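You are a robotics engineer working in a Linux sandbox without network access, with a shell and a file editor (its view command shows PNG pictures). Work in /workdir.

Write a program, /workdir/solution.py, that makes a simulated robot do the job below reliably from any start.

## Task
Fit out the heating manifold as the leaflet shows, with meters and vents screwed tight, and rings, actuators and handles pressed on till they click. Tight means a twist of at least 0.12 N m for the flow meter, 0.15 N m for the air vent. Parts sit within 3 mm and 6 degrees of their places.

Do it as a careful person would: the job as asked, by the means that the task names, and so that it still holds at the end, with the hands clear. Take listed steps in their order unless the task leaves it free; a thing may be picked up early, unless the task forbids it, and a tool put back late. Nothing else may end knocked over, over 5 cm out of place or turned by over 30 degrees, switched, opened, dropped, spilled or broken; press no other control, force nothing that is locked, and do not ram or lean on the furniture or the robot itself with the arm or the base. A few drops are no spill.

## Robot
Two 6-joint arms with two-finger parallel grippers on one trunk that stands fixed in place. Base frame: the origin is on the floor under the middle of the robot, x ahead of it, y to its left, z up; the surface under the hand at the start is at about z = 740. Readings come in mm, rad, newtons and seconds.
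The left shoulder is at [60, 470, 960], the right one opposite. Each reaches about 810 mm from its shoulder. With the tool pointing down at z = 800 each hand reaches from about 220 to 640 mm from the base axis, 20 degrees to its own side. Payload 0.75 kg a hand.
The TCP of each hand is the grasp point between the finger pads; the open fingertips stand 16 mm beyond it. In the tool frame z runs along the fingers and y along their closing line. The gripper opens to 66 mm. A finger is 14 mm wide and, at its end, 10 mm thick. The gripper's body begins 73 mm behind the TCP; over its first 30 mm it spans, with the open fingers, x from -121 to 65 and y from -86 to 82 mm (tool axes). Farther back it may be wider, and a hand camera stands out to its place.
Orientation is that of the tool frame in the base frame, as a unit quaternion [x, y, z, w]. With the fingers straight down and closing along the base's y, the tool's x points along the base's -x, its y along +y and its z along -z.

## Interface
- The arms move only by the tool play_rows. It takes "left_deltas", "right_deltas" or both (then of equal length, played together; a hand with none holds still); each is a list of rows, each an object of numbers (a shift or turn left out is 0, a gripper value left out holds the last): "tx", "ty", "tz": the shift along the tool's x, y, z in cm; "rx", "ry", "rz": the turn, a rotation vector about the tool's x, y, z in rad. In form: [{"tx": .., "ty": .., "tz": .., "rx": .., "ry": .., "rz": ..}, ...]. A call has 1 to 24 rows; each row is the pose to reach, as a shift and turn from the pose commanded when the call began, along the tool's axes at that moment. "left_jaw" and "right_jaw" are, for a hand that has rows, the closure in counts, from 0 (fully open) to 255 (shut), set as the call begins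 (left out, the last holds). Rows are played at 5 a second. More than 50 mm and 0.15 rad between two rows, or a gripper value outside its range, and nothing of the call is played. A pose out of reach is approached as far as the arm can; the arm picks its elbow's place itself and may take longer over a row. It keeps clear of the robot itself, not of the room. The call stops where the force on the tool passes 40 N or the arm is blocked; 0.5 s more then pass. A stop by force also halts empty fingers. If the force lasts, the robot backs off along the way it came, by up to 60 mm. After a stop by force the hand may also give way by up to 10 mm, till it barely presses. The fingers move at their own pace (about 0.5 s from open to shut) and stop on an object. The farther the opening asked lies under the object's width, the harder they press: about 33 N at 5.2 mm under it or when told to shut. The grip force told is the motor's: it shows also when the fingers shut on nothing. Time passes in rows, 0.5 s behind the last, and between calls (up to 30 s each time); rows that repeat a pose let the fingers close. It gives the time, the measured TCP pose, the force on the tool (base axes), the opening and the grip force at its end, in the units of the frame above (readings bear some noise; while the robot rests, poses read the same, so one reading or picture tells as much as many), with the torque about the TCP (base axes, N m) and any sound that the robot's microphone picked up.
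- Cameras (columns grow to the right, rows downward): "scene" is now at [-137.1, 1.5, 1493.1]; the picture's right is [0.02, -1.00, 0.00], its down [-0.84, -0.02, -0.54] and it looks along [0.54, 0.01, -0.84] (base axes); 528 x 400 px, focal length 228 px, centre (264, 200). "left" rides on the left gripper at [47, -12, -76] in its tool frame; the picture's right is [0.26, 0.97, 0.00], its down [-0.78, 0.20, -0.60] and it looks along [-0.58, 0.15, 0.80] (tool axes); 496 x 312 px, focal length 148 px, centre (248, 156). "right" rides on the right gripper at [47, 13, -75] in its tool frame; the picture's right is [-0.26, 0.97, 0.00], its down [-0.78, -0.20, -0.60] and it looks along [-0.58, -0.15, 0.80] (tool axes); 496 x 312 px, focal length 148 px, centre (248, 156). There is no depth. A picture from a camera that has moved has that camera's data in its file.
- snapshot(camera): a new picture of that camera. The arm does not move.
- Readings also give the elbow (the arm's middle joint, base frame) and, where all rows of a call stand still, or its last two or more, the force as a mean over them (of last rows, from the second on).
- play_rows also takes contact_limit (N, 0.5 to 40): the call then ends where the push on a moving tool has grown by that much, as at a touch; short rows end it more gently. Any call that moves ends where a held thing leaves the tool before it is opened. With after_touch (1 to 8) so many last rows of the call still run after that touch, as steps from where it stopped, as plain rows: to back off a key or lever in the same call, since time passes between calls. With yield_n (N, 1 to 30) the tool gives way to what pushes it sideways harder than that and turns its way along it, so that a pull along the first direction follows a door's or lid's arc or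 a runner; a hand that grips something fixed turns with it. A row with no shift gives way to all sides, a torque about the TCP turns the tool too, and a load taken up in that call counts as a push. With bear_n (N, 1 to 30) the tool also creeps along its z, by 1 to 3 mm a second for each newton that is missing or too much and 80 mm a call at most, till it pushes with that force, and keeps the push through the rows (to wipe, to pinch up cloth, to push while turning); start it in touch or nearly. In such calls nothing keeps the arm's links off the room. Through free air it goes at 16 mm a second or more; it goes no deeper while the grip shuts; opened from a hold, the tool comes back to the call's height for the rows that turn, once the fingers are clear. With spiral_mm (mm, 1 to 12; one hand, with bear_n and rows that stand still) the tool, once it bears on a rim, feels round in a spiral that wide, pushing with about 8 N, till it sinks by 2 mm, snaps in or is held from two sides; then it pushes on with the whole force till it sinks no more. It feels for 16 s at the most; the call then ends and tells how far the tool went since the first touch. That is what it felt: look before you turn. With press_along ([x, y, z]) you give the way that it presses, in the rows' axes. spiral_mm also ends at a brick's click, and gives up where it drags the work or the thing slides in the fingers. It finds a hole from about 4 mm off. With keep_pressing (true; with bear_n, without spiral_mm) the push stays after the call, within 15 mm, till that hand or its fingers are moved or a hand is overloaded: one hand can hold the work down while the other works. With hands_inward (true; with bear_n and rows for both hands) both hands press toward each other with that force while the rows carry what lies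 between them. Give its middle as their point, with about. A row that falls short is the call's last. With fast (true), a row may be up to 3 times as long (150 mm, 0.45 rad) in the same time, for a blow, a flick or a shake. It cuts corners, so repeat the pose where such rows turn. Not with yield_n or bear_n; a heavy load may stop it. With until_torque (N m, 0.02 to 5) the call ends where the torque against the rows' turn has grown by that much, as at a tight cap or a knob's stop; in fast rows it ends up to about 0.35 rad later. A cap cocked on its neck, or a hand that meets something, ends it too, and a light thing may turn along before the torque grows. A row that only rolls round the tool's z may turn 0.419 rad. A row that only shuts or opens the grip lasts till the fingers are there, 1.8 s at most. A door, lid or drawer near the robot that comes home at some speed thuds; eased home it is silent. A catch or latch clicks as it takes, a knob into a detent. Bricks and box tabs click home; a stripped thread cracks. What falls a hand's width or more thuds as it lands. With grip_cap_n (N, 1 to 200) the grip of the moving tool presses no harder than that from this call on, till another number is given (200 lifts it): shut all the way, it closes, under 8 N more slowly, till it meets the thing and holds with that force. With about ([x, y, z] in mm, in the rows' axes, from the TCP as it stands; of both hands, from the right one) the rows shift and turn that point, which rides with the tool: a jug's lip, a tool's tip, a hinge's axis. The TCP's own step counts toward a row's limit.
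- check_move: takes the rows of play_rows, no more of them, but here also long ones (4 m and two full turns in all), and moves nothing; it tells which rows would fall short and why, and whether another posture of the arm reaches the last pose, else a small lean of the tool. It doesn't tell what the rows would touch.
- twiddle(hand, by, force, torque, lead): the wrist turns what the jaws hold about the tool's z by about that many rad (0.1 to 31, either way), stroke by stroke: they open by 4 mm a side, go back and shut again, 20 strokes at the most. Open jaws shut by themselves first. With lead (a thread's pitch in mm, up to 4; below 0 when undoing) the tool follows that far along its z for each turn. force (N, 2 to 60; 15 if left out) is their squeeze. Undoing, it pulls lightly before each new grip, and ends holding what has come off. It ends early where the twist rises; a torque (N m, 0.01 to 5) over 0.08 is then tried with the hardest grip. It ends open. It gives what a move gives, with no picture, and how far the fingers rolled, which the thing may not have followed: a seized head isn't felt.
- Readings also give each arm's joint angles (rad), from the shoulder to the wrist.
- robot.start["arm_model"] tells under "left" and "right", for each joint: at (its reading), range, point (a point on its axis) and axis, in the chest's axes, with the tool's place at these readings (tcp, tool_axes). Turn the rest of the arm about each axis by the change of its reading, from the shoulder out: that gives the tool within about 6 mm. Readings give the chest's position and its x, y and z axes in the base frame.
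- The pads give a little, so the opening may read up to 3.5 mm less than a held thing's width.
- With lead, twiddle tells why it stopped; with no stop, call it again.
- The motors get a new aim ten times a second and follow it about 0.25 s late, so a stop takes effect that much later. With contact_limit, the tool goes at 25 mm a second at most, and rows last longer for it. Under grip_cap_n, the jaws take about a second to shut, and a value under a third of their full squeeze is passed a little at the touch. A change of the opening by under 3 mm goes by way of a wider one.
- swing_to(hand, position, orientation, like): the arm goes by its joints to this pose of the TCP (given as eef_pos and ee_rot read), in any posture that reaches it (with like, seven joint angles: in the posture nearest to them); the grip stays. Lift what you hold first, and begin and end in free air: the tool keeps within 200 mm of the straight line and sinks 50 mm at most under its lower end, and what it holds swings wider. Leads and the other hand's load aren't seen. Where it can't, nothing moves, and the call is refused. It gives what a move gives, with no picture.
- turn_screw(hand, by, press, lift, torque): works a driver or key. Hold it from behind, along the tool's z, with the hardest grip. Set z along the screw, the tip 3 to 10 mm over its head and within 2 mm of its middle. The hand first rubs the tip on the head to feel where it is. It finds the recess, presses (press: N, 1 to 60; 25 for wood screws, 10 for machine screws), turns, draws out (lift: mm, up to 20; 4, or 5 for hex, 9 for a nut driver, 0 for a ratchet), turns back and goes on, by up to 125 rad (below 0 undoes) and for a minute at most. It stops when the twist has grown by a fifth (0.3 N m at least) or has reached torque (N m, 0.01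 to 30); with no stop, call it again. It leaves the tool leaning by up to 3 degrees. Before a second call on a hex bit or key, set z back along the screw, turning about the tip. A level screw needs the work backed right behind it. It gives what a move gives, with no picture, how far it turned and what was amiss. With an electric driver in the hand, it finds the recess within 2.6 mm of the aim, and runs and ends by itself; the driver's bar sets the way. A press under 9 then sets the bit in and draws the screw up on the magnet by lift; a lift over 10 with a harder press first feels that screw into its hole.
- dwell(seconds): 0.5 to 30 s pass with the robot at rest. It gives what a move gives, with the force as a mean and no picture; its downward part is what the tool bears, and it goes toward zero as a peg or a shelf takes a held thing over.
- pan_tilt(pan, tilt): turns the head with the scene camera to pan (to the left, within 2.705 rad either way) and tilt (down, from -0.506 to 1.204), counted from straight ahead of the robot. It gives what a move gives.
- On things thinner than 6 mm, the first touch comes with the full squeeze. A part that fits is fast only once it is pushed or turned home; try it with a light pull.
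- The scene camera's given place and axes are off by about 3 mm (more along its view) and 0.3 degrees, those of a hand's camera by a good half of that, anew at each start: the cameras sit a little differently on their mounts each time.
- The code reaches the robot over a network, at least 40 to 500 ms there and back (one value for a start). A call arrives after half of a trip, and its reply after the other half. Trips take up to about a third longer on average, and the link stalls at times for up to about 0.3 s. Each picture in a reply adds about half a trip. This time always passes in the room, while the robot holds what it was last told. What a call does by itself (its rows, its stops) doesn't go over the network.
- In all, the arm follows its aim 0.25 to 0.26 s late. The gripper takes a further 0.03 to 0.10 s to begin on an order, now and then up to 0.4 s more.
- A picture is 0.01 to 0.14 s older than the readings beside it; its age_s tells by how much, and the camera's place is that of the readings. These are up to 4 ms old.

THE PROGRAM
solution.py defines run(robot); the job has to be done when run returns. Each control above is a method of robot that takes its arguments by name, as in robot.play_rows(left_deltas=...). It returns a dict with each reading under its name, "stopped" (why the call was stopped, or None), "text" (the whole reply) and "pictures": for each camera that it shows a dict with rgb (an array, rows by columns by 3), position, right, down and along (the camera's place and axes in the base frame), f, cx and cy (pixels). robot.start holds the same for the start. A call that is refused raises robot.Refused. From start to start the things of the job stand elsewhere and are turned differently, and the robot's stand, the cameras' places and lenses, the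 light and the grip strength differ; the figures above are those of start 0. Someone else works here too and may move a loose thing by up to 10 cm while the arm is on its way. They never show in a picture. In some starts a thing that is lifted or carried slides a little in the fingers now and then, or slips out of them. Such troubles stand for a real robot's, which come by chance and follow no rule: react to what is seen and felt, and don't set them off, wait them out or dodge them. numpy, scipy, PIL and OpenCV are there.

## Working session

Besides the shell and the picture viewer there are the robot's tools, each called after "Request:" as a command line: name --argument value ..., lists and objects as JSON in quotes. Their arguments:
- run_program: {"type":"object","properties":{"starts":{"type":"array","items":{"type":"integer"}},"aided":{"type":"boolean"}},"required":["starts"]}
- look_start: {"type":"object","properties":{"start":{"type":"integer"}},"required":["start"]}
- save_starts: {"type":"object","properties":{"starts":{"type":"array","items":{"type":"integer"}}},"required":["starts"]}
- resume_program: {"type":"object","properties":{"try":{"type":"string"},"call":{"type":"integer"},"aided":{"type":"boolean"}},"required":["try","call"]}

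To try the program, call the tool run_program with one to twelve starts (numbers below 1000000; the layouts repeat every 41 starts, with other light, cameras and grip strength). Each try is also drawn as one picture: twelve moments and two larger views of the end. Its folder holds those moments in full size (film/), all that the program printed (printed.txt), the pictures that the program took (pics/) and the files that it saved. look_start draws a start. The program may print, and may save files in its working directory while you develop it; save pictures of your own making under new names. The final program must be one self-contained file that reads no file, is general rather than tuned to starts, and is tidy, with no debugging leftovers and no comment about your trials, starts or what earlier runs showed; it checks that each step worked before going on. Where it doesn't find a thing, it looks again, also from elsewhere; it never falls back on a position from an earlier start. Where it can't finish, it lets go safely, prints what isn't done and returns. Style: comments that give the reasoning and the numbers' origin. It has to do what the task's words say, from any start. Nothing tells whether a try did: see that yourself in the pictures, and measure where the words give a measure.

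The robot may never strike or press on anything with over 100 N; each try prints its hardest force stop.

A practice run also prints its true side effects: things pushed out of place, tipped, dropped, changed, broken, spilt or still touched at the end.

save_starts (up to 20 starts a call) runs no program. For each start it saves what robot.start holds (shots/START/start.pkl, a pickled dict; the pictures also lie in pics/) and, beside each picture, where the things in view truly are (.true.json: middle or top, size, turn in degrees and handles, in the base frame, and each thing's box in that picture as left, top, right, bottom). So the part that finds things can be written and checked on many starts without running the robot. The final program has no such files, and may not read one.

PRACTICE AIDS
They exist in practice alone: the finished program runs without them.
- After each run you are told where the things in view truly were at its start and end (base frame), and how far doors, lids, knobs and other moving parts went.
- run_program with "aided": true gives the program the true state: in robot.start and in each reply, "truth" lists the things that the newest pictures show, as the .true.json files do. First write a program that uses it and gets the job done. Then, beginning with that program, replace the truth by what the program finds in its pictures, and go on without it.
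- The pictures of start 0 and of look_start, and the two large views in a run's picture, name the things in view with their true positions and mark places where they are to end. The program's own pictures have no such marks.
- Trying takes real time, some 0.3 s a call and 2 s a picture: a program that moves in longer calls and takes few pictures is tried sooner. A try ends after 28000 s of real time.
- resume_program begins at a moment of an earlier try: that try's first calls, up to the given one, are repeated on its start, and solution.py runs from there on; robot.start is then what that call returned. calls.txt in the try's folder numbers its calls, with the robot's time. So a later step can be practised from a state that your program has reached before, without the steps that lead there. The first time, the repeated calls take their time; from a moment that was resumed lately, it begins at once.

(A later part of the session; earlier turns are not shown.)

```bash
cd /workdir/ml; (python real.py $(seq 101 125) > /tmp/r1.log 2>&1 &) ; (python real.py $(ls ../runs | grep -E '^02[4567]_') > /tmp/r2.log 2>&1 &); cd ..; cat src/a_base.py src/b_arm.py
```

```text
import base64
import itertools
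import zlib

import cv2
import numpy as np
from scipy.optimize import least_squares
from scipy.spatial.transform import Rotation

# Lengths are in mm, angles in rad, forces in N, all in the base frame.
TABLE_Z = 740.0
EX, EY, EZ = np.eye(3)
DEG = np.pi / 180


class Trouble(Exception):
    """A step did not work out; whoever catches this looks again and tries anew."""


def note(*words):
    """Reports progress."""
    print(*words)


# ---------------------------------------------------------------- geometry

def unit(v):
    v = np.asarray(v, float)
    return v / np.maximum(np.linalg.norm(v, axis=-1, keepdims=True), 1e-12)


def norm(v):
    return np.linalg.norm(v, axis=-1)


def turn(rotvec):
    """Rotation matrices from rotation vectors."""
    return Rotation.from_rotvec(rotvec).as_matrix()


def rotvec(matrix):
    return Rotation.from_matrix(matrix).as_rotvec()


def angle(a, b):
    """The angle between two directions."""
    return np.arctan2(norm(np.cross(a, b)), np.sum(np.multiply(a, b), -1))


def swing(a, b):
    """The least rotation that takes direction a to direction b."""
    axis = np.cross(a, b)
    return turn(unit(axis if norm(axis) > 1e-9 else square_to(a)) * angle(a, b))


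def square_to(a):
    """Some direction at right angles to a."""
    return unit(np.cross(a, EX if abs(a[0]) < 0.7 else EY))


def heading(azimuth):
    return np.stack([np.cos(azimuth), np.sin(azimuth), np.zeros_like(azimuth)], -1)


def pose(position=0.0, rotation=np.eye(3)):
    """4 x 4 poses from positions and rotation matrices; either may be a stack."""
    position, rotation = np.asarray(position, float), np.asarray(rotation)
    t = np.zeros(np.broadcast_shapes(position.shape[:-1], rotation.shape[:-2]) + (4, 4))
    t[..., :3, :3], t[..., :3, 3], t[..., 3, 3] = rotation, position, 1
    return t


def inverse(t):
    back = np.swapaxes(t[..., :3, :3], -1, -2)
    return pose(-(back @ t[..., :3, 3:])[..., 0], back)


def apply(t, points):
    return np.asarray(points) @ np.swapaxes(t[..., :3, :3], -1, -2) + t[..., None, :3, 3]


def shifted(t, shift):
    return pose(t[..., :3, 3] + shift, t[..., :3, :3])


def tool_pose(position, along, closing):
    """The pose of a tool whose fingers point along one direction and close along the other."""
    z, y = np.broadcast_arrays(unit(along), closing)
    x = unit(np.cross(y, z))
    return pose(position, np.stack([x, np.cross(z, x), z], -1))


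def pointing_down(position, yaw=0.0, lean=(0.0, 0.0)):
    """Fingers down, the hand's camera looking toward yaw; lean tips the fingers toward x and y."""
    t = tool_pose(position, -EZ, heading(yaw + np.pi / 2))
    return pose(position, turn([lean[1], -lean[0], 0]) @ t[:3, :3])


def between(a, b, fractions):
    """Poses on the straight way from pose a to pose b."""
    s = np.asarray(fractions, float)[:, None]
    return pose(a[:3, 3] + s * (b[:3, 3] - a[:3, 3]),
                a[:3, :3] @ turn(s * rotvec(a[:3, :3].T @ b[:3, :3])))


def apart(a, b):
    """Distance and angle between poses."""
    trace = np.sum(a[..., :3, :3] * b[..., :3, :3], (-1, -2))
    return norm(a[..., :3, 3] - b[..., :3, 3]), np.arccos(np.clip((trace - 1) / 2, -1, 1))
from a_base import *  # DEV

# ---------------------------------------------------------------- the arms

# Link lengths, read off robot.start["arm_model"].
UPPER_ARM = np.array([60.0, 0.0, 300.0])
FOREARM = 300.0
WRIST_TO_TCP = 199.7
MOVING_JOINTS = [0, 1, 3, 4, 5, 6]     # the third of the seven readings is always 0
JOINT_LOW = np.array([-2.9, -1.7, 0.30, -2.9, -1.75, -3.02])      # a little inside the given ranges
JOINT_HIGH = np.array([2.9, 1.2, 3.0, 2.9, 2.15, 3.02])

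# Measured with free moves all over the table: a joint ends SAG rad per N m of gravity torque past
# its command, and STICTION rad short of it in the direction in which it last moved.
SAG = np.array([0.0, 3.2, 2.5, 15.0, 12.0, 0.0]) * 1e-3
STICTION = np.array([3.3, 12.0, 8.0, 3.0, 2.0, 6.0]) * 1e-3

FULL_OPENING = 66.0
FINGER_TIP = 16.0                      # along the tool's z
PALM = -73.0

# Spread of an arm's unknowns from start to start: joint zeros (rad), tilt of its foot (rad),
# shift of its foot (mm), shift (mm) and turn (rad) of its camera on the mount.
CALIBRATION_SPREAD = np.array([0.02] * 3 + [0.035] * 3 + [0.01] * 2 + [1.5] * 3 + [1.5] * 3 + [0.004] * 3)


def finger_half_width(z):
    """A finger at the tool's z: 14 wide and 10 thick at its tip, and growing toward its root."""
    return np.minimum(7 + 0.36 * (FINGER_TIP - z), 29)


def finger_thickness(z):
    return np.clip(3 + 0.45 * (FINGER_TIP - z), 10, 28)


def spin(axis, angles):
    """Rotation matrices about the y axis (1) or the z axis (2)."""
    c, s = np.cos(angles), np.sin(angles)
    i, j = (2, 0) if axis == 1 else (0, 1)
    r = np.zeros(np.shape(angles) + (3, 3))
    r[..., axis, axis], r[..., i, i], r[..., j, j], r[..., j, i], r[..., i, j] = 1, c, c, s, -s
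    return r


class Kinematics:
    """One arm's geometry: as the robot reckons it ("nominal") and as it truly is."""

    def __init__(self, side, shoulder, mount):
        self.sign = 1.0 if side == "right" else -1.0     # the left arm's roll joints are mirrored
        self.shoulder = np.asarray(shoulder, float)
        self.mount = mount                               # the camera's given pose in the tool frame
        self.calibrate(np.zeros(len(CALIBRATION_SPREAD)))

    def calibrate(self, unknowns):
        self.unknowns = unknowns
        self.zeros = unknowns[:6]
        tilt = turn([*unknowns[6:8], 0])
        self.foot = pose(self.shoulder + unknowns[8:11] - tilt @ self.shoulder, tilt)
        self.true_mount = pose(self.mount[:3, 3] + unknowns[11:14], turn(unknowns[14:17]) @ self.mount[:3, :3])

    def links(self, q):
        """Nominal elbow, wrist and tool pose."""
        q = np.asarray(q)
        upper = spin(2, self.sign * q[..., 0]) @ spin(1, q[..., 1])
        elbow = self.shoulder + upper @ UPPER_ARM
        fore = upper @ spin(1, q[..., 2])
        wrist = elbow + FOREARM * fore[..., 2]
        tool = fore @ spin(2, self.sign * q[..., 3]) @ spin(1, q[..., 4]) @ spin(2, self.sign * q[..., 5])
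        return elbow, wrist, pose(wrist + WRIST_TO_TCP * tool[..., 2], tool)

    def nominal(self, q):
        return self.links(q)[2]

    def nominal_joints(self, t):
        """Joint angles (elbow up, wrist bent down) for nominal poses; NaN out of reach."""
        w = t[..., :3, 3] - WRIST_TO_TCP * t[..., :3, 2] - self.shoulder
        upper, crook = norm(UPPER_ARM), np.arctan2(UPPER_ARM[0], UPPER_ARM[2])
        cosine = (np.sum(w * w, -1) - upper ** 2 - FOREARM ** 2) / (2 * upper * FOREARM)
        bend = np.arccos(np.where(np.abs(cosine) <= 1, cosine, np.nan))
        waist = np.arctan2(w[..., 1], w[..., 0])
        shoulder = (np.arctan2(norm(w[..., :2]), w[..., 2]) - crook
                    - np.arctan2(FOREARM * np.sin(bend), upper + FOREARM * np.cos(bend)))
        m = np.swapaxes(spin(2, waist) @ spin(1, shoulder + bend + crook), -1, -2) @ t[..., :3, :3]
        return np.stack([self.sign * waist, shoulder, bend + crook,
                         self.sign * np.arctan2(m[..., 1, 2], m[..., 0, 2]),
                         np.arccos(np.clip(m[..., 2, 2], -1, 1)),
                         self.sign * np.arctan2(m[..., 2, 1], -m[..., 2, 0])], -1)

    def true(self, q):
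        """Where the tool truly is at these readings."""
        return self.foot @ self.nominal(q + self.zeros)

    def joints(self, t):
        """The readings at which the tool truly has these poses."""
        return self.nominal_joints(inverse(self.foot) @ t) - self.zeros

    def reaches(self, t):
        """Whether poses lie in the joints' ranges, away from the wrist's straight (singular) posture."""
        q = self.joints(t)
        return np.all((q >= JOINT_LOW) & (q <= JOINT_HIGH), -1) & (q[..., 4] > 0.25)

    def camera(self, q):
        """Where the hand's camera truly is at these readings."""
        return self.true(q) @ self.true_mount

    def sharpen(self, q, t, angle_spread=6e-4):
        """Joint readings are coarse (steps of 1.5 mrad); the nominal pose t read with them (to 0.1 mm) refines them."""
        poses = self.nominal(q + np.vstack([np.zeros(6), 1e-5 * np.eye(6)]))
        misses = np.hstack([(poses[:, :3, 3] - t[:3, 3]) / 0.1, rotvec(poses[:, :3, :3] @ t[:3, :3].T) / angle_spread])
        slope = (misses[1:] - misses[0]) / 1e-5
        return q - np.linalg.solve(slope @ slope.T + np.eye(6) / 6e-4 ** 2, slope @ misses[0])

    def sag(self, q):
        """How far gravity pulls the joints past their commands (link masses of about 0.8, 0.5, 0.9 kg)."""
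        elbow, wrist, tool = self.links(q)
        hand = wrist + 80 * tool[..., :3, 2]
        upper, fore = self.shoulder + 0.7 * (elbow - self.shoulder), elbow + 0.43 * (wrist - elbow)
        pitch = heading(self.sign * np.asarray(q)[..., 0] + np.pi / 2)
        roll = unit(wrist - elbow)

        def torque(axis, pivot, *masses):
            return sum(np.sum(np.cross(at - pivot, -9.81e-3 * kg * EZ) * axis, -1) for kg, at in masses)

        shoulder = torque(pitch, self.shoulder, (0.8, upper), (0.5, fore), (0.9, hand))
        return SAG * np.stack([0 * shoulder, shoulder, torque(pitch, elbow, (0.5, fore), (0.9, hand)),
                               torque(self.sign * roll, wrist, (0.9, hand)),
                               torque(unit(np.cross(roll, tool[..., :3, 2])), wrist, (0.9, hand)), 0 * shoulder], -1)


def given_camera(picture):
    axes = np.array([picture["right"], picture["down"], picture["along"]]).T
    return pose(picture["position"], Rotation.from_matrix(axes).as_matrix())


def given_tool(reply, side):
    return pose(reply[side + "_eef_pos"], Rotation.from_quat(reply[side + "_ee_rot"]).as_matrix())


class View:
    """A hand camera's picture with the readings that place it."""

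    def __init__(self, arm, picture):
        self.arm, self.opening, self.load = arm, arm.opening, arm.load
        self.rgb = np.asarray(picture["rgb"])
        self.f = picture["f"]
        self.centre = np.array([picture["cx"], picture["cy"]]) - 0.5     # pixel centres lie at whole numbers
        self.q = arm.sharpen(arm.q, given_camera(picture) @ inverse(arm.mount), 1e-4)
        self.place()

    def place(self):
        self.camera = self.arm.camera(self.q)
        self.tool = self.arm.true(self.q)
        self.eye = self.camera[:3, 3]

    def project(self, points):
        """Pixels and depths of points."""
        local = (np.asarray(points) - self.eye) @ self.camera[:3, :3]
        depth = local[..., 2]
        return local[..., :2] / np.maximum(depth, 1e-3)[..., None] * self.f + self.centre, depth

    def rays(self, pixels):
        xy = (np.asarray(pixels) - self.centre) / self.f
        return unit(np.concatenate([xy, np.ones_like(xy[..., :1])], -1) @ self.camera[:3, :3].T)

    def shows(self, point, within):
        pixel, depth = self.project(point)
        return depth > 0 and norm(point - self.eye) < within and np.all(np.abs(pixel - self.centre) < self.centre - 5)

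    def hides(self, point):
        """Whether a finger, or what the fingers hold, is in front of a point."""
        sight = apply(inverse(self.tool), self.eye + np.arange(20, 150, 5)[:, None] * unit(point - self.eye))
        x, y, z = np.abs(sight[:, 0]), np.abs(sight[:, 1]) - self.opening / 2, sight[:, 2]
        if np.any((z < FINGER_TIP + 3) & (x < finger_half_width(z) + 3) & (y > -3) & (y < finger_thickness(z) + 3)):
            return True
        return self.load is not None and self.load.kind.contains(apply(inverse(self.load.pose), sight), 3).any()


class Arm(Kinematics):
    """Moves one arm to true poses, making up for its sag and friction."""

    def __init__(self, robot, side):
        chest = np.array(robot.start["chest position"]).round()
        super().__init__(side, chest + robot.start["arm_model"][side]["point"][1],
                         inverse(given_tool(robot.start, side)) @ given_camera(robot.start["pictures"][side]))
        self.robot, self.side = robot, side
        self.jaw, self.load, self.clicked = 0, None, False
        self.read(robot.start)
        self.forget_command()

    def read(self, reply):
        self.reply = reply
        self.listen(reply)
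        self.opening = reply[self.side + "_width"]
        self.force = np.array(reply[self.side + "_ft_force"])
        self.moment = np.array(reply[self.side + "_moment"])
        self.q = self.sharpen(np.array(reply[self.side + "_joint angles"])[MOVING_JOINTS], given_tool(reply, self.side))
        return reply

    def listen(self, reply):
        self.clicked |= any(sound in reply["text"].partition("heard")[2] for sound in ("snap", "click"))

    @property
    def tool(self):
        return self.true(self.q)

    def forget_command(self):
        """After a stop the command is unknown; take the one that would hold the arm where it is."""
        self.command = self.q - self.sag(self.q)
        self.command_known = False

    def look(self):
        reply = self.robot.snapshot(camera=self.side)
        self.listen(reply)
        return View(self, reply["pictures"][self.side])

    def restate_command(self):
        """Rows count from the last command, so an unknown one is first replaced by the only absolute order there is."""
        if self.command_known:
            return
        t = self.nominal(self.command)
        self.read(self.robot.swing_to(hand=self.side, position=t[:3, 3].tolist(),
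                                      orientation=Rotation.from_matrix(t[:3, :3]).as_quat().tolist(),
                                      like=np.insert(self.command, 2, 0).tolist()))
        self.command_known = not self.reply["stopped"]

    def rows(self, commands, pace=0.13, **options):
        """Plays joint commands, in rows of at most 45 mm and pace rad; returns why it was stopped, or None."""
        commands = np.vstack([self.command, commands])
        distances, rotations = apart(self.nominal(commands[:-1]), self.nominal(commands[1:]))
        counts = np.maximum(distances / 45, rotations / pace).astype(int) + 1
        commands = np.vstack([np.linspace(a, b, count + 1)[1:] for a, b, count in zip(commands, commands[1:], counts)])
        per_call = min(24, int(3 / pace))     # a call's whole turn stays under half a turn
        for first in range(0, len(commands), per_call):
            batch = commands[first:first + per_call]
            rows = [dict(zip(("tx", "ty", "tz", "rx", "ry", "rz"), (*(t[:3, 3] / 10).tolist(), *rotvec(t[:3, :3]).tolist())))
                    for t in inverse(self.nominal(self.command)) @ self.nominal(batch)]
            self.read(self.robot.play_rows(**{self.side + "_deltas": rows, self.side + "_jaw": self.jaw}, **options))
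            self.command = batch[-1]
            if self.reply["stopped"] or "bear_n" in options:
                self.forget_command()
                break
        return self.reply["stopped"]

    def follow(self, path, **options):
        """Takes the joints through a path of readings; returns why it was stopped, or None."""
        self.restate_command()
        path = np.asarray(path)
        lead = STICTION * np.tanh(np.diff(np.vstack([self.q, path]), axis=0) / 0.001)
        commands = path - self.sag(path) + lead
        # The arm creeps on for most of a second; the last command is held, so that readings and pictures show it at rest.
        return self.rows(np.vstack([commands, commands[-1], commands[-1]]), **options)

    def line(self, goal, step=25.0):
        """Joint readings on the straight way to a pose, at most step mm and 0.1 rad apart."""
        distance, rotation = apart(self.tool, goal)
        count = max(1, int(np.ceil(max(distance / step, rotation / 0.1))))
        path = self.joints(between(self.tool, goal, np.arange(1, count + 1) / count))
        if not np.all(np.abs(np.diff(np.vstack([self.q, path]), axis=0)) < 0.6):
            raise Trouble("a pose is out of reach")
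        return path

    def move(self, goal, step=25.0, **options):
        return self.follow(self.line(goal, step), **options)

    def settle(self, goal, along, tolerance=0.6):
        """Nudges the sticking joints until the tool is this close to a line through the goal."""
        q, last = self.line(goal)[-1], np.zeros(6)
        self.restate_command()
        for _ in range(5):
            miss = self.tool[:3, 3] - goal[:3, 3]
            if norm(np.cross(miss, along)) < tolerance and abs(miss @ along) < 1.2 and apart(self.tool, goal)[1] < 0.012:
                return
            if norm(self.force) > 17:      # more than friction explains: it bears on something
                return
            # A joint that has to start or turn back needs a lead for its friction; one that fell short just some more.
            short = np.where(np.abs(q - self.q) > 0.0012, q - self.q, 0)
            aim = np.where((short * last > 0) | (short == 0), self.command + 0.7 * short,
                           q - self.sag(q) + 0.9 * STICTION * np.sign(short))
            last = short
            if self.rows([aim] * 3):
                raise Trouble("a nudge was stopped: %s" % self.reply["stopped"])

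    def roll(self, by, pace, **options):
        """Turns the tool about its z and leaves the other joints' commands alone; returns how far it went."""
        self.restate_command()
        before = self.q[5]
        self.rows(self.command + by * self.sign * np.eye(6)[5], pace, **options)
        return (self.q[5] - before) * self.sign

    def stay(self, count=1, **options):
        return self.rows(np.tile(self.command, (count, 1)), **options)

    def aim_jaws(self, opening):
        """Sets the opening that the fingers take during the next rows."""
        self.jaw = int(round(np.clip(255 * (1 - opening / FULL_OPENING), 0, 255)))

    def grip(self, opening):
        self.aim_jaws(opening)
        self.stay()
```

```bash
cd /workdir; cat src/c_calib.py src/f_scene.py
```

```text
from b_arm import *  # DEV

# ---------------------------------------------------------------- calibration on the table's cloth
#
# The readings are off by some mm and degrees, anew at each start. The cloth is flat and mottled, so
# two pictures of the same spot tell how far their cameras are off against each other. Some thousand
# such pairs fix each arm's joint zeros, foot and camera mount.

PLAN_CORNER = np.array([880.0, 700.0])     # far left corner of the plan view
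PLAN_SHAPE = (480, 940)
PLAN_STEP = 1.5                            # mm a pixel
PATCH = 14                                 # half a patch's side, in plan pixels


def cloth_mask(rgb):
    """Pixels of the cloth, which stays green under any of the room's colour casts."""
    r, g, b = cv2.split(cv2.GaussianBlur(rgb.astype(np.float32), (0, 0), 0.8) + 1)
    green = (g > 1.08 * r) & (g < 2.4 * r) & (g > 0.95 * b) & (g < 1.8 * b) & (g > 30) & (g < 250)
    return cv2.erode(green.astype(np.uint8), np.ones((5, 5))).astype(np.float32)


def plan_points(cells):
    """Table points at (row, column) cells of the plan view."""
    xy = PLAN_CORNER - PLAN_STEP * np.asarray(cells)
    return np.concatenate([xy, np.full_like(xy[..., :1], TABLE_Z)], -1)


def cloth_plan(view):
    """The cloth's mottle as seen from straight above, and where the picture shows it."""
    points = plan_points(np.moveaxis(np.indices(PLAN_SHAPE), 0, -1))
    mask = cloth_mask(view.rgb)
    light = np.log(view.rgb.sum(2, dtype=np.float32) + 3)
    plan = cv2.remap(np.dstack([light * mask, mask]), view.project(points)[0].astype(np.float32), None, cv2.INTER_CUBIC)
    # The mottle is 2 to 7 mm in size; shadows are coarser, the camera's grain is finer.
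    fine, coarse = (cv2.GaussianBlur(plan, (0, 0), mm / PLAN_STEP) for mm in (2, 7))
    mottle = fine[..., 0] / np.maximum(fine[..., 1], 1e-3) - coarse[..., 0] / np.maximum(coarse[..., 1], 1e-3)
    seen = (plan[..., 1] > 0.95) & (norm(points[..., :2] - view.eye[:2]) < 1.6 * (view.eye[2] - TABLE_Z))
    return np.clip(mottle, -0.04, 0.04) * seen, cv2.blur(seen.astype(np.float32), (2 * PATCH + 1,) * 2)


def cloth_matches(views, search):
    """Rows of (view, other view, pixel, other pixel) that show the same spot of cloth."""
    plans = [cloth_plan(view) for view in views]
    reach, found = PATCH + search, []
    for i, (mottle, cover) in enumerate(plans):
        for r, c in np.argwhere(cover[reach:-reach:20, reach:-reach:20] > 0.8) * 20 + reach:
            patch = mottle[r - PATCH:r + PATCH + 1, c - PATCH:c + PATCH + 1]
            others = [j % len(views) for j in range(i + 1, i + len(views)) if plans[j % len(views)][1][r, c] > 0.6]
            for j in others[::len(others) // 5 + 1]:
                score = cv2.matchTemplate(plans[j][0][r - reach:r + reach + 1, c - reach:c + reach + 1],
                                          patch, cv2.TM_CCORR_NORMED)
                _, best, _, (u, v) = cv2.minMaxLoc(score)
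                if best > 0.55 and 0 < min(u, v) and max(u, v) < 2 * search:
                    cell = [r - search + v + peak_offset(score[v - 1:v + 2, u]),
                            c - search + u + peak_offset(score[v, u - 1:u + 2])]
                    found.append([i, j, *views[i].project(plan_points([r, c]))[0],
                                  *views[j].project(plan_points(cell))[0]])
    return np.array(found).reshape(-1, 6)


def peak_offset(three):
    """Where a parabola through three samples has its top."""
    return (three[2] - three[0]) / max(2 * (2 * three[1] - three[0] - three[2]), 1e-6)


def calibrate(arms, views):
    """Fits the arms' unknowns to the pictures; returns the number of agreeing pairs and their median miss."""
    size = len(CALIBRATION_SPREAD)
    q = np.array([v.q for v in views])
    owner = np.array([arms.index(v.arm) for v in views])
    x = np.concatenate([arm.unknowns / CALIBRATION_SPREAD for arm in arms])
    for search, scales in ((32, (8.0, 2.0)), (8, (1.0,)), (4, (0.7,))):
        matches = cloth_matches(views, search)
        if len(matches) < 200:
            return 0, np.inf
        matches = matches[::len(matches) // 4000 + 1]
        index = matches[:, :2].astype(int)
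        xy = (matches[:, 2:].reshape(-1, 2, 2) - views[0].centre) / np.array([v.f for v in views])[index][..., None]
        rays = np.concatenate([xy, np.ones_like(xy[..., :1])], -1)[..., None]

        def misses(x):
            cameras = np.empty((len(views), 4, 4))
            for k, arm in enumerate(arms):
                arm.calibrate(x[k * size:(k + 1) * size] * CALIBRATION_SPREAD)
                cameras[owner == k] = arm.camera(q[owner == k])
            eye, ray = cameras[index, :3, 3], (cameras[index, :3, :3] @ rays)[..., 0]
            spot = eye[..., :2] + ray[..., :2] * (TABLE_Z - eye[..., 2:]) / ray[..., 2:]
            return spot[:, 0] - spot[:, 1]

        for scale in np.repeat(scales, 3):
            # Reweighting sheds false matches. Pairs share their pictures' errors, so they count for
            # about a tenth of what their number would say.
            weight = 0.3 / scale / np.sqrt(1 + (norm(misses(x)) / scale) ** 2)[:, None] ** 2
            x = least_squares(lambda x: np.concatenate([(misses(x) * weight).ravel(), x]), x, max_nfev=2).x
        miss = norm(misses(x))
        for view in views:
            view.place()
    return int(np.sum(miss < 2)), float(np.median(miss))


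def cloth_edge(views):
    """The x at which the cloth, and so the table, begins."""
    points = plan_points(np.moveaxis(np.indices(PLAN_SHAPE), 0, -1)[:, 300:600:10])
    cloth = sum(cv2.remap(cloth_mask(view.rgb), view.project(points)[0].astype(np.float32), None, cv2.INTER_NEAREST)
                * (norm(points - view.eye) < 400) for view in views)
    covered = np.mean(cloth > 1, 1) > 0.4
    return points[np.flatnonzero(covered)[-1], 0, 0] if covered.any() else points[-1, 0, 0]
from e_net import *  # DEV

# ---------------------------------------------------------------- what is where

def misfit(difference, weight):
    """Squared length of a difference, in spreads."""
    return difference @ weight @ difference


def loosened(weight, spread):
    return np.linalg.inv(np.linalg.inv(weight) + spread ** 2 * np.eye(3))


def robust_mean(values, weights, start):
    """The weighted mean of vectors near start, and its weight; those some spreads off count little."""
    mean = start
    for _ in range(4):
        shares = [weight / (1 + misfit(value - mean, weight) / 8) for value, weight in zip(values, weights)]
        mean = np.linalg.solve(sum(shares), sum(share @ value for share, value in zip(shares, values)))
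    return mean, sum(shares)


class Thing(Sighting):
    """Something that has been sighted, with its pose from all its sightings."""

    def __init__(self, sighting, scene):
        super().__init__(sighting.mark, sighting.middle, sighting.axis, sighting.wing)
        self.kind = KINDS[self.mark] if self.mark < PORT else None
        self.scene, self.sightings, self.belief = scene, [], 0.0
        self.add(sighting)

    def add(self, sighting):
        self.sightings = sorted(self.sightings, key=lambda s: -np.trace(s.weight))[:11] + [sighting]
        # True things mostly get log odds over 3 from the finder, look-alikes under 1.
        self.belief = min(self.belief + np.clip(sighting.evidence / 3, 0, 1), 4.0)
        self.middle, self.weight = robust_mean([s.middle for s in self.sightings], [s.weight for s in self.sightings], self.middle)
        self.fuse_axes()
        if self.kind:
            self.rest()
        elif self.mark == CORNER:
            covariance = np.linalg.inv(self.weight)
            self.middle = self.middle + covariance[2] * (TABLE_Z - self.middle[2]) / covariance[2, 2]

    def fuse_axes(self):
        """One picture may show a part end for end, so this starts from the axis that most agree with."""
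        def agreeing(axis, other):
            return -axis if self.kind is RING and axis @ other < 0 else axis

        def support(candidate):
            return sum(np.trace(s.axis_weight) ** 0.5 * np.exp(-(angle(agreeing(s.axis, candidate.axis), candidate.axis) / 0.35) ** 2)
                       for s in self.sightings)

        best = max(self.sightings, key=support)
        axis, self.axis_weight = robust_mean([agreeing(s.axis, best.axis) for s in self.sightings],
                                             [s.axis_weight for s in self.sightings], best.axis)
        self.axis = agreeing(unit(axis), EZ)
        if is_winged(self.mark):
            self.wing = np.linalg.eigh(sum(np.trace(s.weight) * np.outer(s.wing, s.wing) for s in self.sightings))[1][:, 2]

    def rest(self):
        """Sharpens the pose by what holds the part up: a picture tells height less well than the flat table does."""
        tilt = angle(self.axis, EZ) / DEG
        floors, level = self.scene.floors_at(self.middle, self.kind.radius + 2)
        # Only these tilts are stable on level ground; in a sleeve or at an edge others are, too.
        nearest = min([0, 180] + list(self.kind.rests), key=lambda rest: abs(rest - tilt))
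        if abs(nearest - tilt) < (12 if level else 4):
            self.axis = unit(self.axis * [1, 1, 0] + 1e-9 * EX) * np.sin(nearest * DEG) + EZ * np.cos(nearest * DEG)
        if is_winged(self.mark) and abs(self.wing[2]) < 0.12:
            self.wing = unit(self.wing * [1, 1, 0])
        covariance = np.linalg.inv(self.weight)
        gap = min((floor + self.kind.lowest(self.pose[:3, :3]) - self.middle[2] for floor in floors), key=abs)
        variance = covariance[2, 2] + (0.5 if level else 1.0) ** 2
        if abs(gap) < 1.5 + 2.5 * variance ** 0.5:
            self.middle = self.middle + covariance[2] * gap / variance
            self.weight = self.weight + np.outer(EZ, EZ) / (variance - covariance[2, 2])

    @property
    def pose(self):
        """A round part's y is taken level, as fingers can best close on it that way."""
        return tool_pose(self.middle, self.axis, self.wing if is_winged(self.mark) else np.cross(EZ, self.axis) + 1e-6 * EY)

    def doubt(self, spread=2.0, axis_spread=0.1):
        """Boils the sightings down to one loose one, so that the next pictures decide."""
        self.sightings = [Sighting(self.mark, self.middle, self.axis, self.wing, spread, axis_spread)]
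        self.weight = self.sightings[0].weight


class Fixture:
    """The manifold or the board: a known pattern of marks, standing on the table at some x, y and yaw."""

    def __init__(self):
        self.state, self.weight = None, None
        self.agreeing = 0      # marks that the last picture showed in their places
        self.missed = 0        # marks looked for in vain since it was last seen well

    @property
    def pose(self):
        return pose([*self.state[:2], TABLE_Z], turn(self.state[2] * EZ))

    def find(self, things, marks, least):
        """Tries every yaw with every thing as every mark of its class; keeps the pose that explains the most."""
        pairs = [(thing, local[:3, 3]) for thing in things for mark, local in marks
                 if thing.mark == mark and abs(thing.middle[2] - TABLE_Z - local[2, 3]) < 10]
        if len(pairs) < least:
            return False
        seen, local = np.array([t.middle[:2] for t, _ in pairs]), np.array([local for _, local in pairs])
        worth = np.array([min(thing.belief, 3) for thing, _ in pairs])
        best = (0,)
        for yaw in np.arange(0, 360, 1.5) * DEG:
            origins = seen - (local @ turn(yaw * EZ).T)[:, :2]
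            distances = norm(origins[:, None] - origins)
            scores = np.exp(-(distances / 5) ** 2) @ worth
            if scores.max() > best[0]:
                best = scores.max(), [*origins[scores.argmax()], yaw], distances[scores.argmax()] < 7
        if np.sum(best[2]) < least:
            return False
        self.state, self.weight, self.missed = np.array(best[1]), np.diag([0.01, 0.01, 100.0]), 0
        self.update([pair for pair, agrees in zip(pairs, best[2]) if agrees])
        return True

    def update(self, pairs):
        """Takes in (sighting, where that lies in the fixture's frame) pairs; returns how many agree."""
        before, weight, agreeing = self.state, self.weight, 0
        for _ in range(5):
            weight, pull, agreeing = self.weight.copy(), self.weight @ (before - self.state), 0
            for sighting, local in pairs:
                lever = self.pose[:3, :3] @ local
                miss = sighting.middle - self.pose[:3, 3] - lever
                slope = np.column_stack([EX, EY, np.cross(EZ, lever)])
                off = misfit(miss, sighting.weight)
                share = slope.T @ sighting.weight / (1 + off / 6)
                weight, pull, agreeing = weight + share @ slope, pull + share @ miss, agreeing + (off < 20)
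            self.state = self.state + np.linalg.solve(weight, pull)
        self.weight = weight
        return agreeing

    def doubt(self, spread):
        """It may have shifted by this much, and turned by as much at 150 mm from its middle."""
        self.weight = np.linalg.inv(np.linalg.inv(self.weight) + np.diag([spread, spread, spread / 150]) ** 2)


class Scene:
    """Keeps track of the manifold, the board, the loose parts and whatever else is in the way."""

    def __init__(self):
        self.eyes, self.seats = Eyes(), leaflet_steps()
        self.manifold, self.board = Fixture(), Fixture()
        self.things = []
        self.table_edge = 0.0      # x of the table's near edge
        self.located = False       # whether the manifold and the board have been found

    @property
    def lost(self):
        """Whether a few pictures in a row have failed to show the manifold or the board where it was."""
        return max(self.manifold.missed, self.board.missed) > 24

    def parts(self, kind=None):
        """The loose parts, the surest first."""
        return sorted((t for t in self.things if t.kind and kind in (None, t.kind)), key=lambda t: -t.belief)

    def forget(self, thing):
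        self.things = [t for t in self.things if t is not thing]

    def expect(self, kind, placed):
        """Notes a part that has just been set down."""
        self.things.append(Thing(Sighting(kind.index, placed[:3, 3], placed[:3, 2], placed[:3, 1], 2.0, 0.1), self))
        self.things[-1].belief = 2.5

    def seat_pose(self, seat):
        return self.manifold.pose @ seat.local

    def seat_around(self, thing):
        """The open seat that a loose part has got into or onto, if any."""
        for seat in self.seats:
            x, y, out = apply(inverse(self.seat_pose(seat)), [thing.middle])[0]
            if seat.kind is thing.kind and not seat.filled and np.hypot(x, y) < 12 and -6 < out < seat.entry + seat.guide + 3:
                return seat
        return None

    def floors_at(self, point, radius):
        """The heights on which a part at this point may rest, and whether the ground there is level and bare."""
        if not self.located:
            return (TABLE_Z, TABLE_Z + BOARD_HEIGHT), False
        local = apply(inverse(self.board.pose), [point])[0]
        outside = np.max(np.abs(local[:2]) - BOARD_HALF)
        floors = [TABLE_Z] * int(outside > -radius) + [TABLE_Z + BOARD_HEIGHT] * int(outside < 4)
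        by_sleeve = any(np.hypot(local[0] - x, local[1] - y) < r + radius for x, y, r, _ in SLEEVES)
        return floors, len(floors) == 1 and not by_sleeve

    def in_work_area(self, points):
        """The kit's own stretch of the table: from 75 mm past the manifold to 230 mm past the board."""
        return ((apply(inverse(self.manifold.pose), points)[..., 0] < 205)
                & np.all(apply(inverse(self.board.pose), points)[..., :2] < [330, 400], -1))

    def plausible(self, sighting):
        """Whether a sighting can be what it is taken for, rather than a print on the leaflet or a fitted part."""
        height = sighting.middle[2] - TABLE_Z
        if not -25 < height < (35 if sighting.mark == CORNER else 215):
            return False
        if not self.located:
            return True
        local = apply(inverse(self.manifold.pose), [sighting.middle])[0]
        if sighting.mark >= PORT:
            return sighting.mark != CORNER or (-760 < local[0] < 160 and local[1] > 90)
        on_manifold = abs(local[0] + 40) < 185 and abs(local[1]) < 80
        if any(seat.filled and norm(local - seat.middle) < (22 if seat.kind.index == sighting.mark else 12) for seat in self.seats):
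            return False
        return self.in_work_area([sighting.middle])[0] and (height < 75 or on_manifold)

    def manifold_marks(self):
        """The marks that are not covered, and the fitted parts that show well, as (class, pose in the manifold's frame)."""
        filled = [seat for seat in self.seats if seat.filled]
        marks = [(mark, pose(local, swing(EZ, EX) if mark in (INLET, PLUG) else np.eye(3))) for mark, local in MANIFOLD_MARKS
                 if all(norm((local - seat.middle)[:2]) > 10 for seat in filled)]
        return marks + [(seat.kind.index, seat.local) for seat in filled if seat.done and seat.kind not in (RING, INSERT)]

    def observe(self, view, search=True):
        """Takes in a picture. Without search, only the manifold is looked at."""
        if self.located:
            self.follow(view, self.manifold, self.manifold_marks())
            if search:
                self.follow(view, self.board, BOARD_MARKS)
        if not search:
            return
        expected = [t for t in self.things if view.shows(t.middle, 420) and (t.kind or t.mark >= PACK or not self.located)]
        proposed = [p for p in self.eyes.propose(view) if not PORT <= p.mark <= SLEEVE or not self.located]
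        for guess in proposed:
            if PORT <= guess.mark <= PACK:
                guess.axis = -EY if guess.mark in (INLET, PLUG) else EZ
        guesses = [s for s in self.eyes.refine(view, proposed + expected, 1) if s.seen > 0.1]
        sightings = []
        for s in sorted(self.eyes.refine(view, guesses, 2), key=lambda s: s.blur):
            ray = unit(s.middle - view.eye)
            held = view.load and norm(s.middle - (view.tool @ view.load.pose)[:3, 3]) < 35
            if s.seen > 0.5 and self.plausible(s) and not held:
                twin = next((o for o in sightings if o.mark == s.mark and norm(np.cross(o.middle - s.middle, ray)) < 9), s)
                twin.evidence = max(twin.evidence, s.evidence)
                sightings += [s] * (twin is s)
        unseen = list(expected)
        for s in sightings:
            offs = [misfit(s.middle - t.middle, np.linalg.inv(np.linalg.inv(s.weight) + np.linalg.inv(t.weight) + 2 * np.eye(3)))
                    if t.mark == s.mark else np.inf for t in self.things]
            if offs and min(offs) < 20:
                thing = self.things[np.argmin(offs)]
                thing.add(s)
                # The refiner alone takes too much for what it is told to expect, so the finder has to agree where it looks.
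                if s.evidence > -1.5 or angle(thing.middle - view.eye, -EZ) > Eyes.CONE - 4 * DEG:
                    unseen = [t for t in unseen if t is not thing]
            elif s.evidence > 0.7:
                self.things.append(Thing(s, self))
        for thing in unseen:
            if not view.hides(thing.middle):
                # A close look from above counts most; from afar, other parts may be in the way.
                thing.belief -= np.interp(norm((thing.middle - view.eye) * [1.6, 1.6, 1]), [220, 480], [1.6, 0.25])
        self.tidy()

    def follow(self, view, fixture, marks):
        """Corrects a fixture's pose by those of its marks that the picture shows."""
        marks = [(mark, local, fixture.pose @ local) for mark, local in marks]
        marks = [m for m in marks if view.shows(m[2][:3, 3], 330) and not view.hides(m[2][:3, 3])]
        sightings = self.eyes.refine(view, [Sighting(mark, t[:3, 3], t[:3, 2], t[:3, 1]) for mark, _, t in marks])
        fixture.doubt(0.3)
        fixture.agreeing = fixture.update([(s, m[1][:3, 3]) for s, m in zip(sightings, marks) if s.seen > 0.6])
        fixture.missed = 0 if fixture.agreeing >= max(2, 0.4 * len(marks)) else fixture.missed + len(marks)

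    def tidy(self):
        """Drops what is no longer believed in, and the less certain of two parts in one place."""
        def clash(thing, surer):
            if thing.kind and surer.kind:
                return surer.kind.contains(apply(inverse(surer.pose), [thing.middle]), 3)[0]
            return thing.mark == surer.mark and norm(thing.middle - surer.middle) < (10 if thing.mark < PACK else 30)

        kept = []
        for thing in sorted(self.things, key=lambda t: -t.belief):
            if thing.belief > 0.2 and not any(norm(thing.middle - t.middle) < 45 and clash(thing, t) for t in kept):
                kept.append(thing)
        self.things = kept

    def locate(self):
        """Finds the manifold and the board among the marks sighted so far."""
        self.located = self.manifold.find(self.things, self.manifold_marks(), 6) and self.board.find(self.things, BOARD_MARKS, 4)
        if self.located:
            self.things = [t for t in self.things if not PORT <= t.mark <= SLEEVE and self.plausible(t)]
            for thing in self.parts():
                thing.rest()
        return self.located

    def leaflets(self):
        """The poses of the standing leaflets, each at a foot corner."""
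        corners = [t for t in self.things if t.mark == CORNER and t.belief > 1.5 and abs(t.axis[1]) > 0.8]
        poses = []
        for corner in corners:
            # A corner tells the foot's direction to some degrees only; the other corner, 420 mm on, tells it well.
            feet = [t.middle - corner.middle for t in corners]
            foot = next((foot for foot in feet if abs(norm(foot) - 420) < 25 and foot @ corner.axis > 370),
                        corner.axis + np.sign(corner.axis[1]) * EY)
            along = unit(foot * [1, 1, 0])
            back = np.cross(EZ, along) * np.sign(np.cross(EZ, along)[0])
            poses.append(pose([*corner.middle[:2], TABLE_Z], np.column_stack([along, back, EZ])))
        if not any(self.in_work_area([corner.middle])[0] for corner in corners):
            # The kit's own was not made out: take it to stand right behind the manifold and the board.
            poses += [self.manifold.pose @ pose([x, 150, 0]) for x in (-470, -180)]
        return poses

    def solids(self, without=(), bare=None):
        """Everything that the hands must keep clear of, less some things and what the part on the seat bare will cover."""
        stand = [block((0, 195), (-900, 900), (0, 840)), block((0, 130), (-250, 250), (0, 1600))]
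        if not self.located:
            # Nothing is known: anything may stand as high as the manifold, bare or fitted, and a leaflet behind it.
            return np.concatenate([stand, [block((0, 900), (-900, 900), (0, TABLE_Z + 135 + 40 * self.seats[0].filled))],
                                   apply(pose([540, 900, TABLE_Z], turn(-np.pi / 2 * EZ)), LEAFLET_SOLIDS * [4.3, 1, 1])])
        manifold, board = self.manifold.pose, self.board.pose
        groups = [stand, apply(manifold, MANIFOLD_SOLIDS), apply(board, BOARD_SOLIDS),
                  # The neighbouring jobs on both sides.
                  apply(manifold, [block((205, 900), (-300, 500), (0, 130))]),
                  apply(board, [block((-300, 500), (400, 900), (0, 30)), block((225, 500), (400, 900), (0, 280))])]
        groups += [apply(self.seat_pose(seat), seat.kind.solids) for seat in self.seats if seat.filled]
        groups += [apply(leaflet, LEAFLET_SOLIDS) for leaflet in self.leaflets()]
        for thing in self.things:
            if thing.kind and thing not in without:
                groups.append(apply(thing.pose, thing.kind.solids))
            elif thing.mark == PACK and thing.belief > 1.5:
                groups.append([post(43, 0, TABLE_Z + 20, thing.middle[:2])])
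        solids = np.concatenate(groups)
        if bare is None:
            return solids
        cover = np.abs(apply(bare.local, bare.kind.points) - bare.middle).max(0)[:2] + 1
        return solids[np.any(np.abs(apply(inverse(manifold), solids) - bare.middle)[..., :2] > cover, (1, 2))]
```

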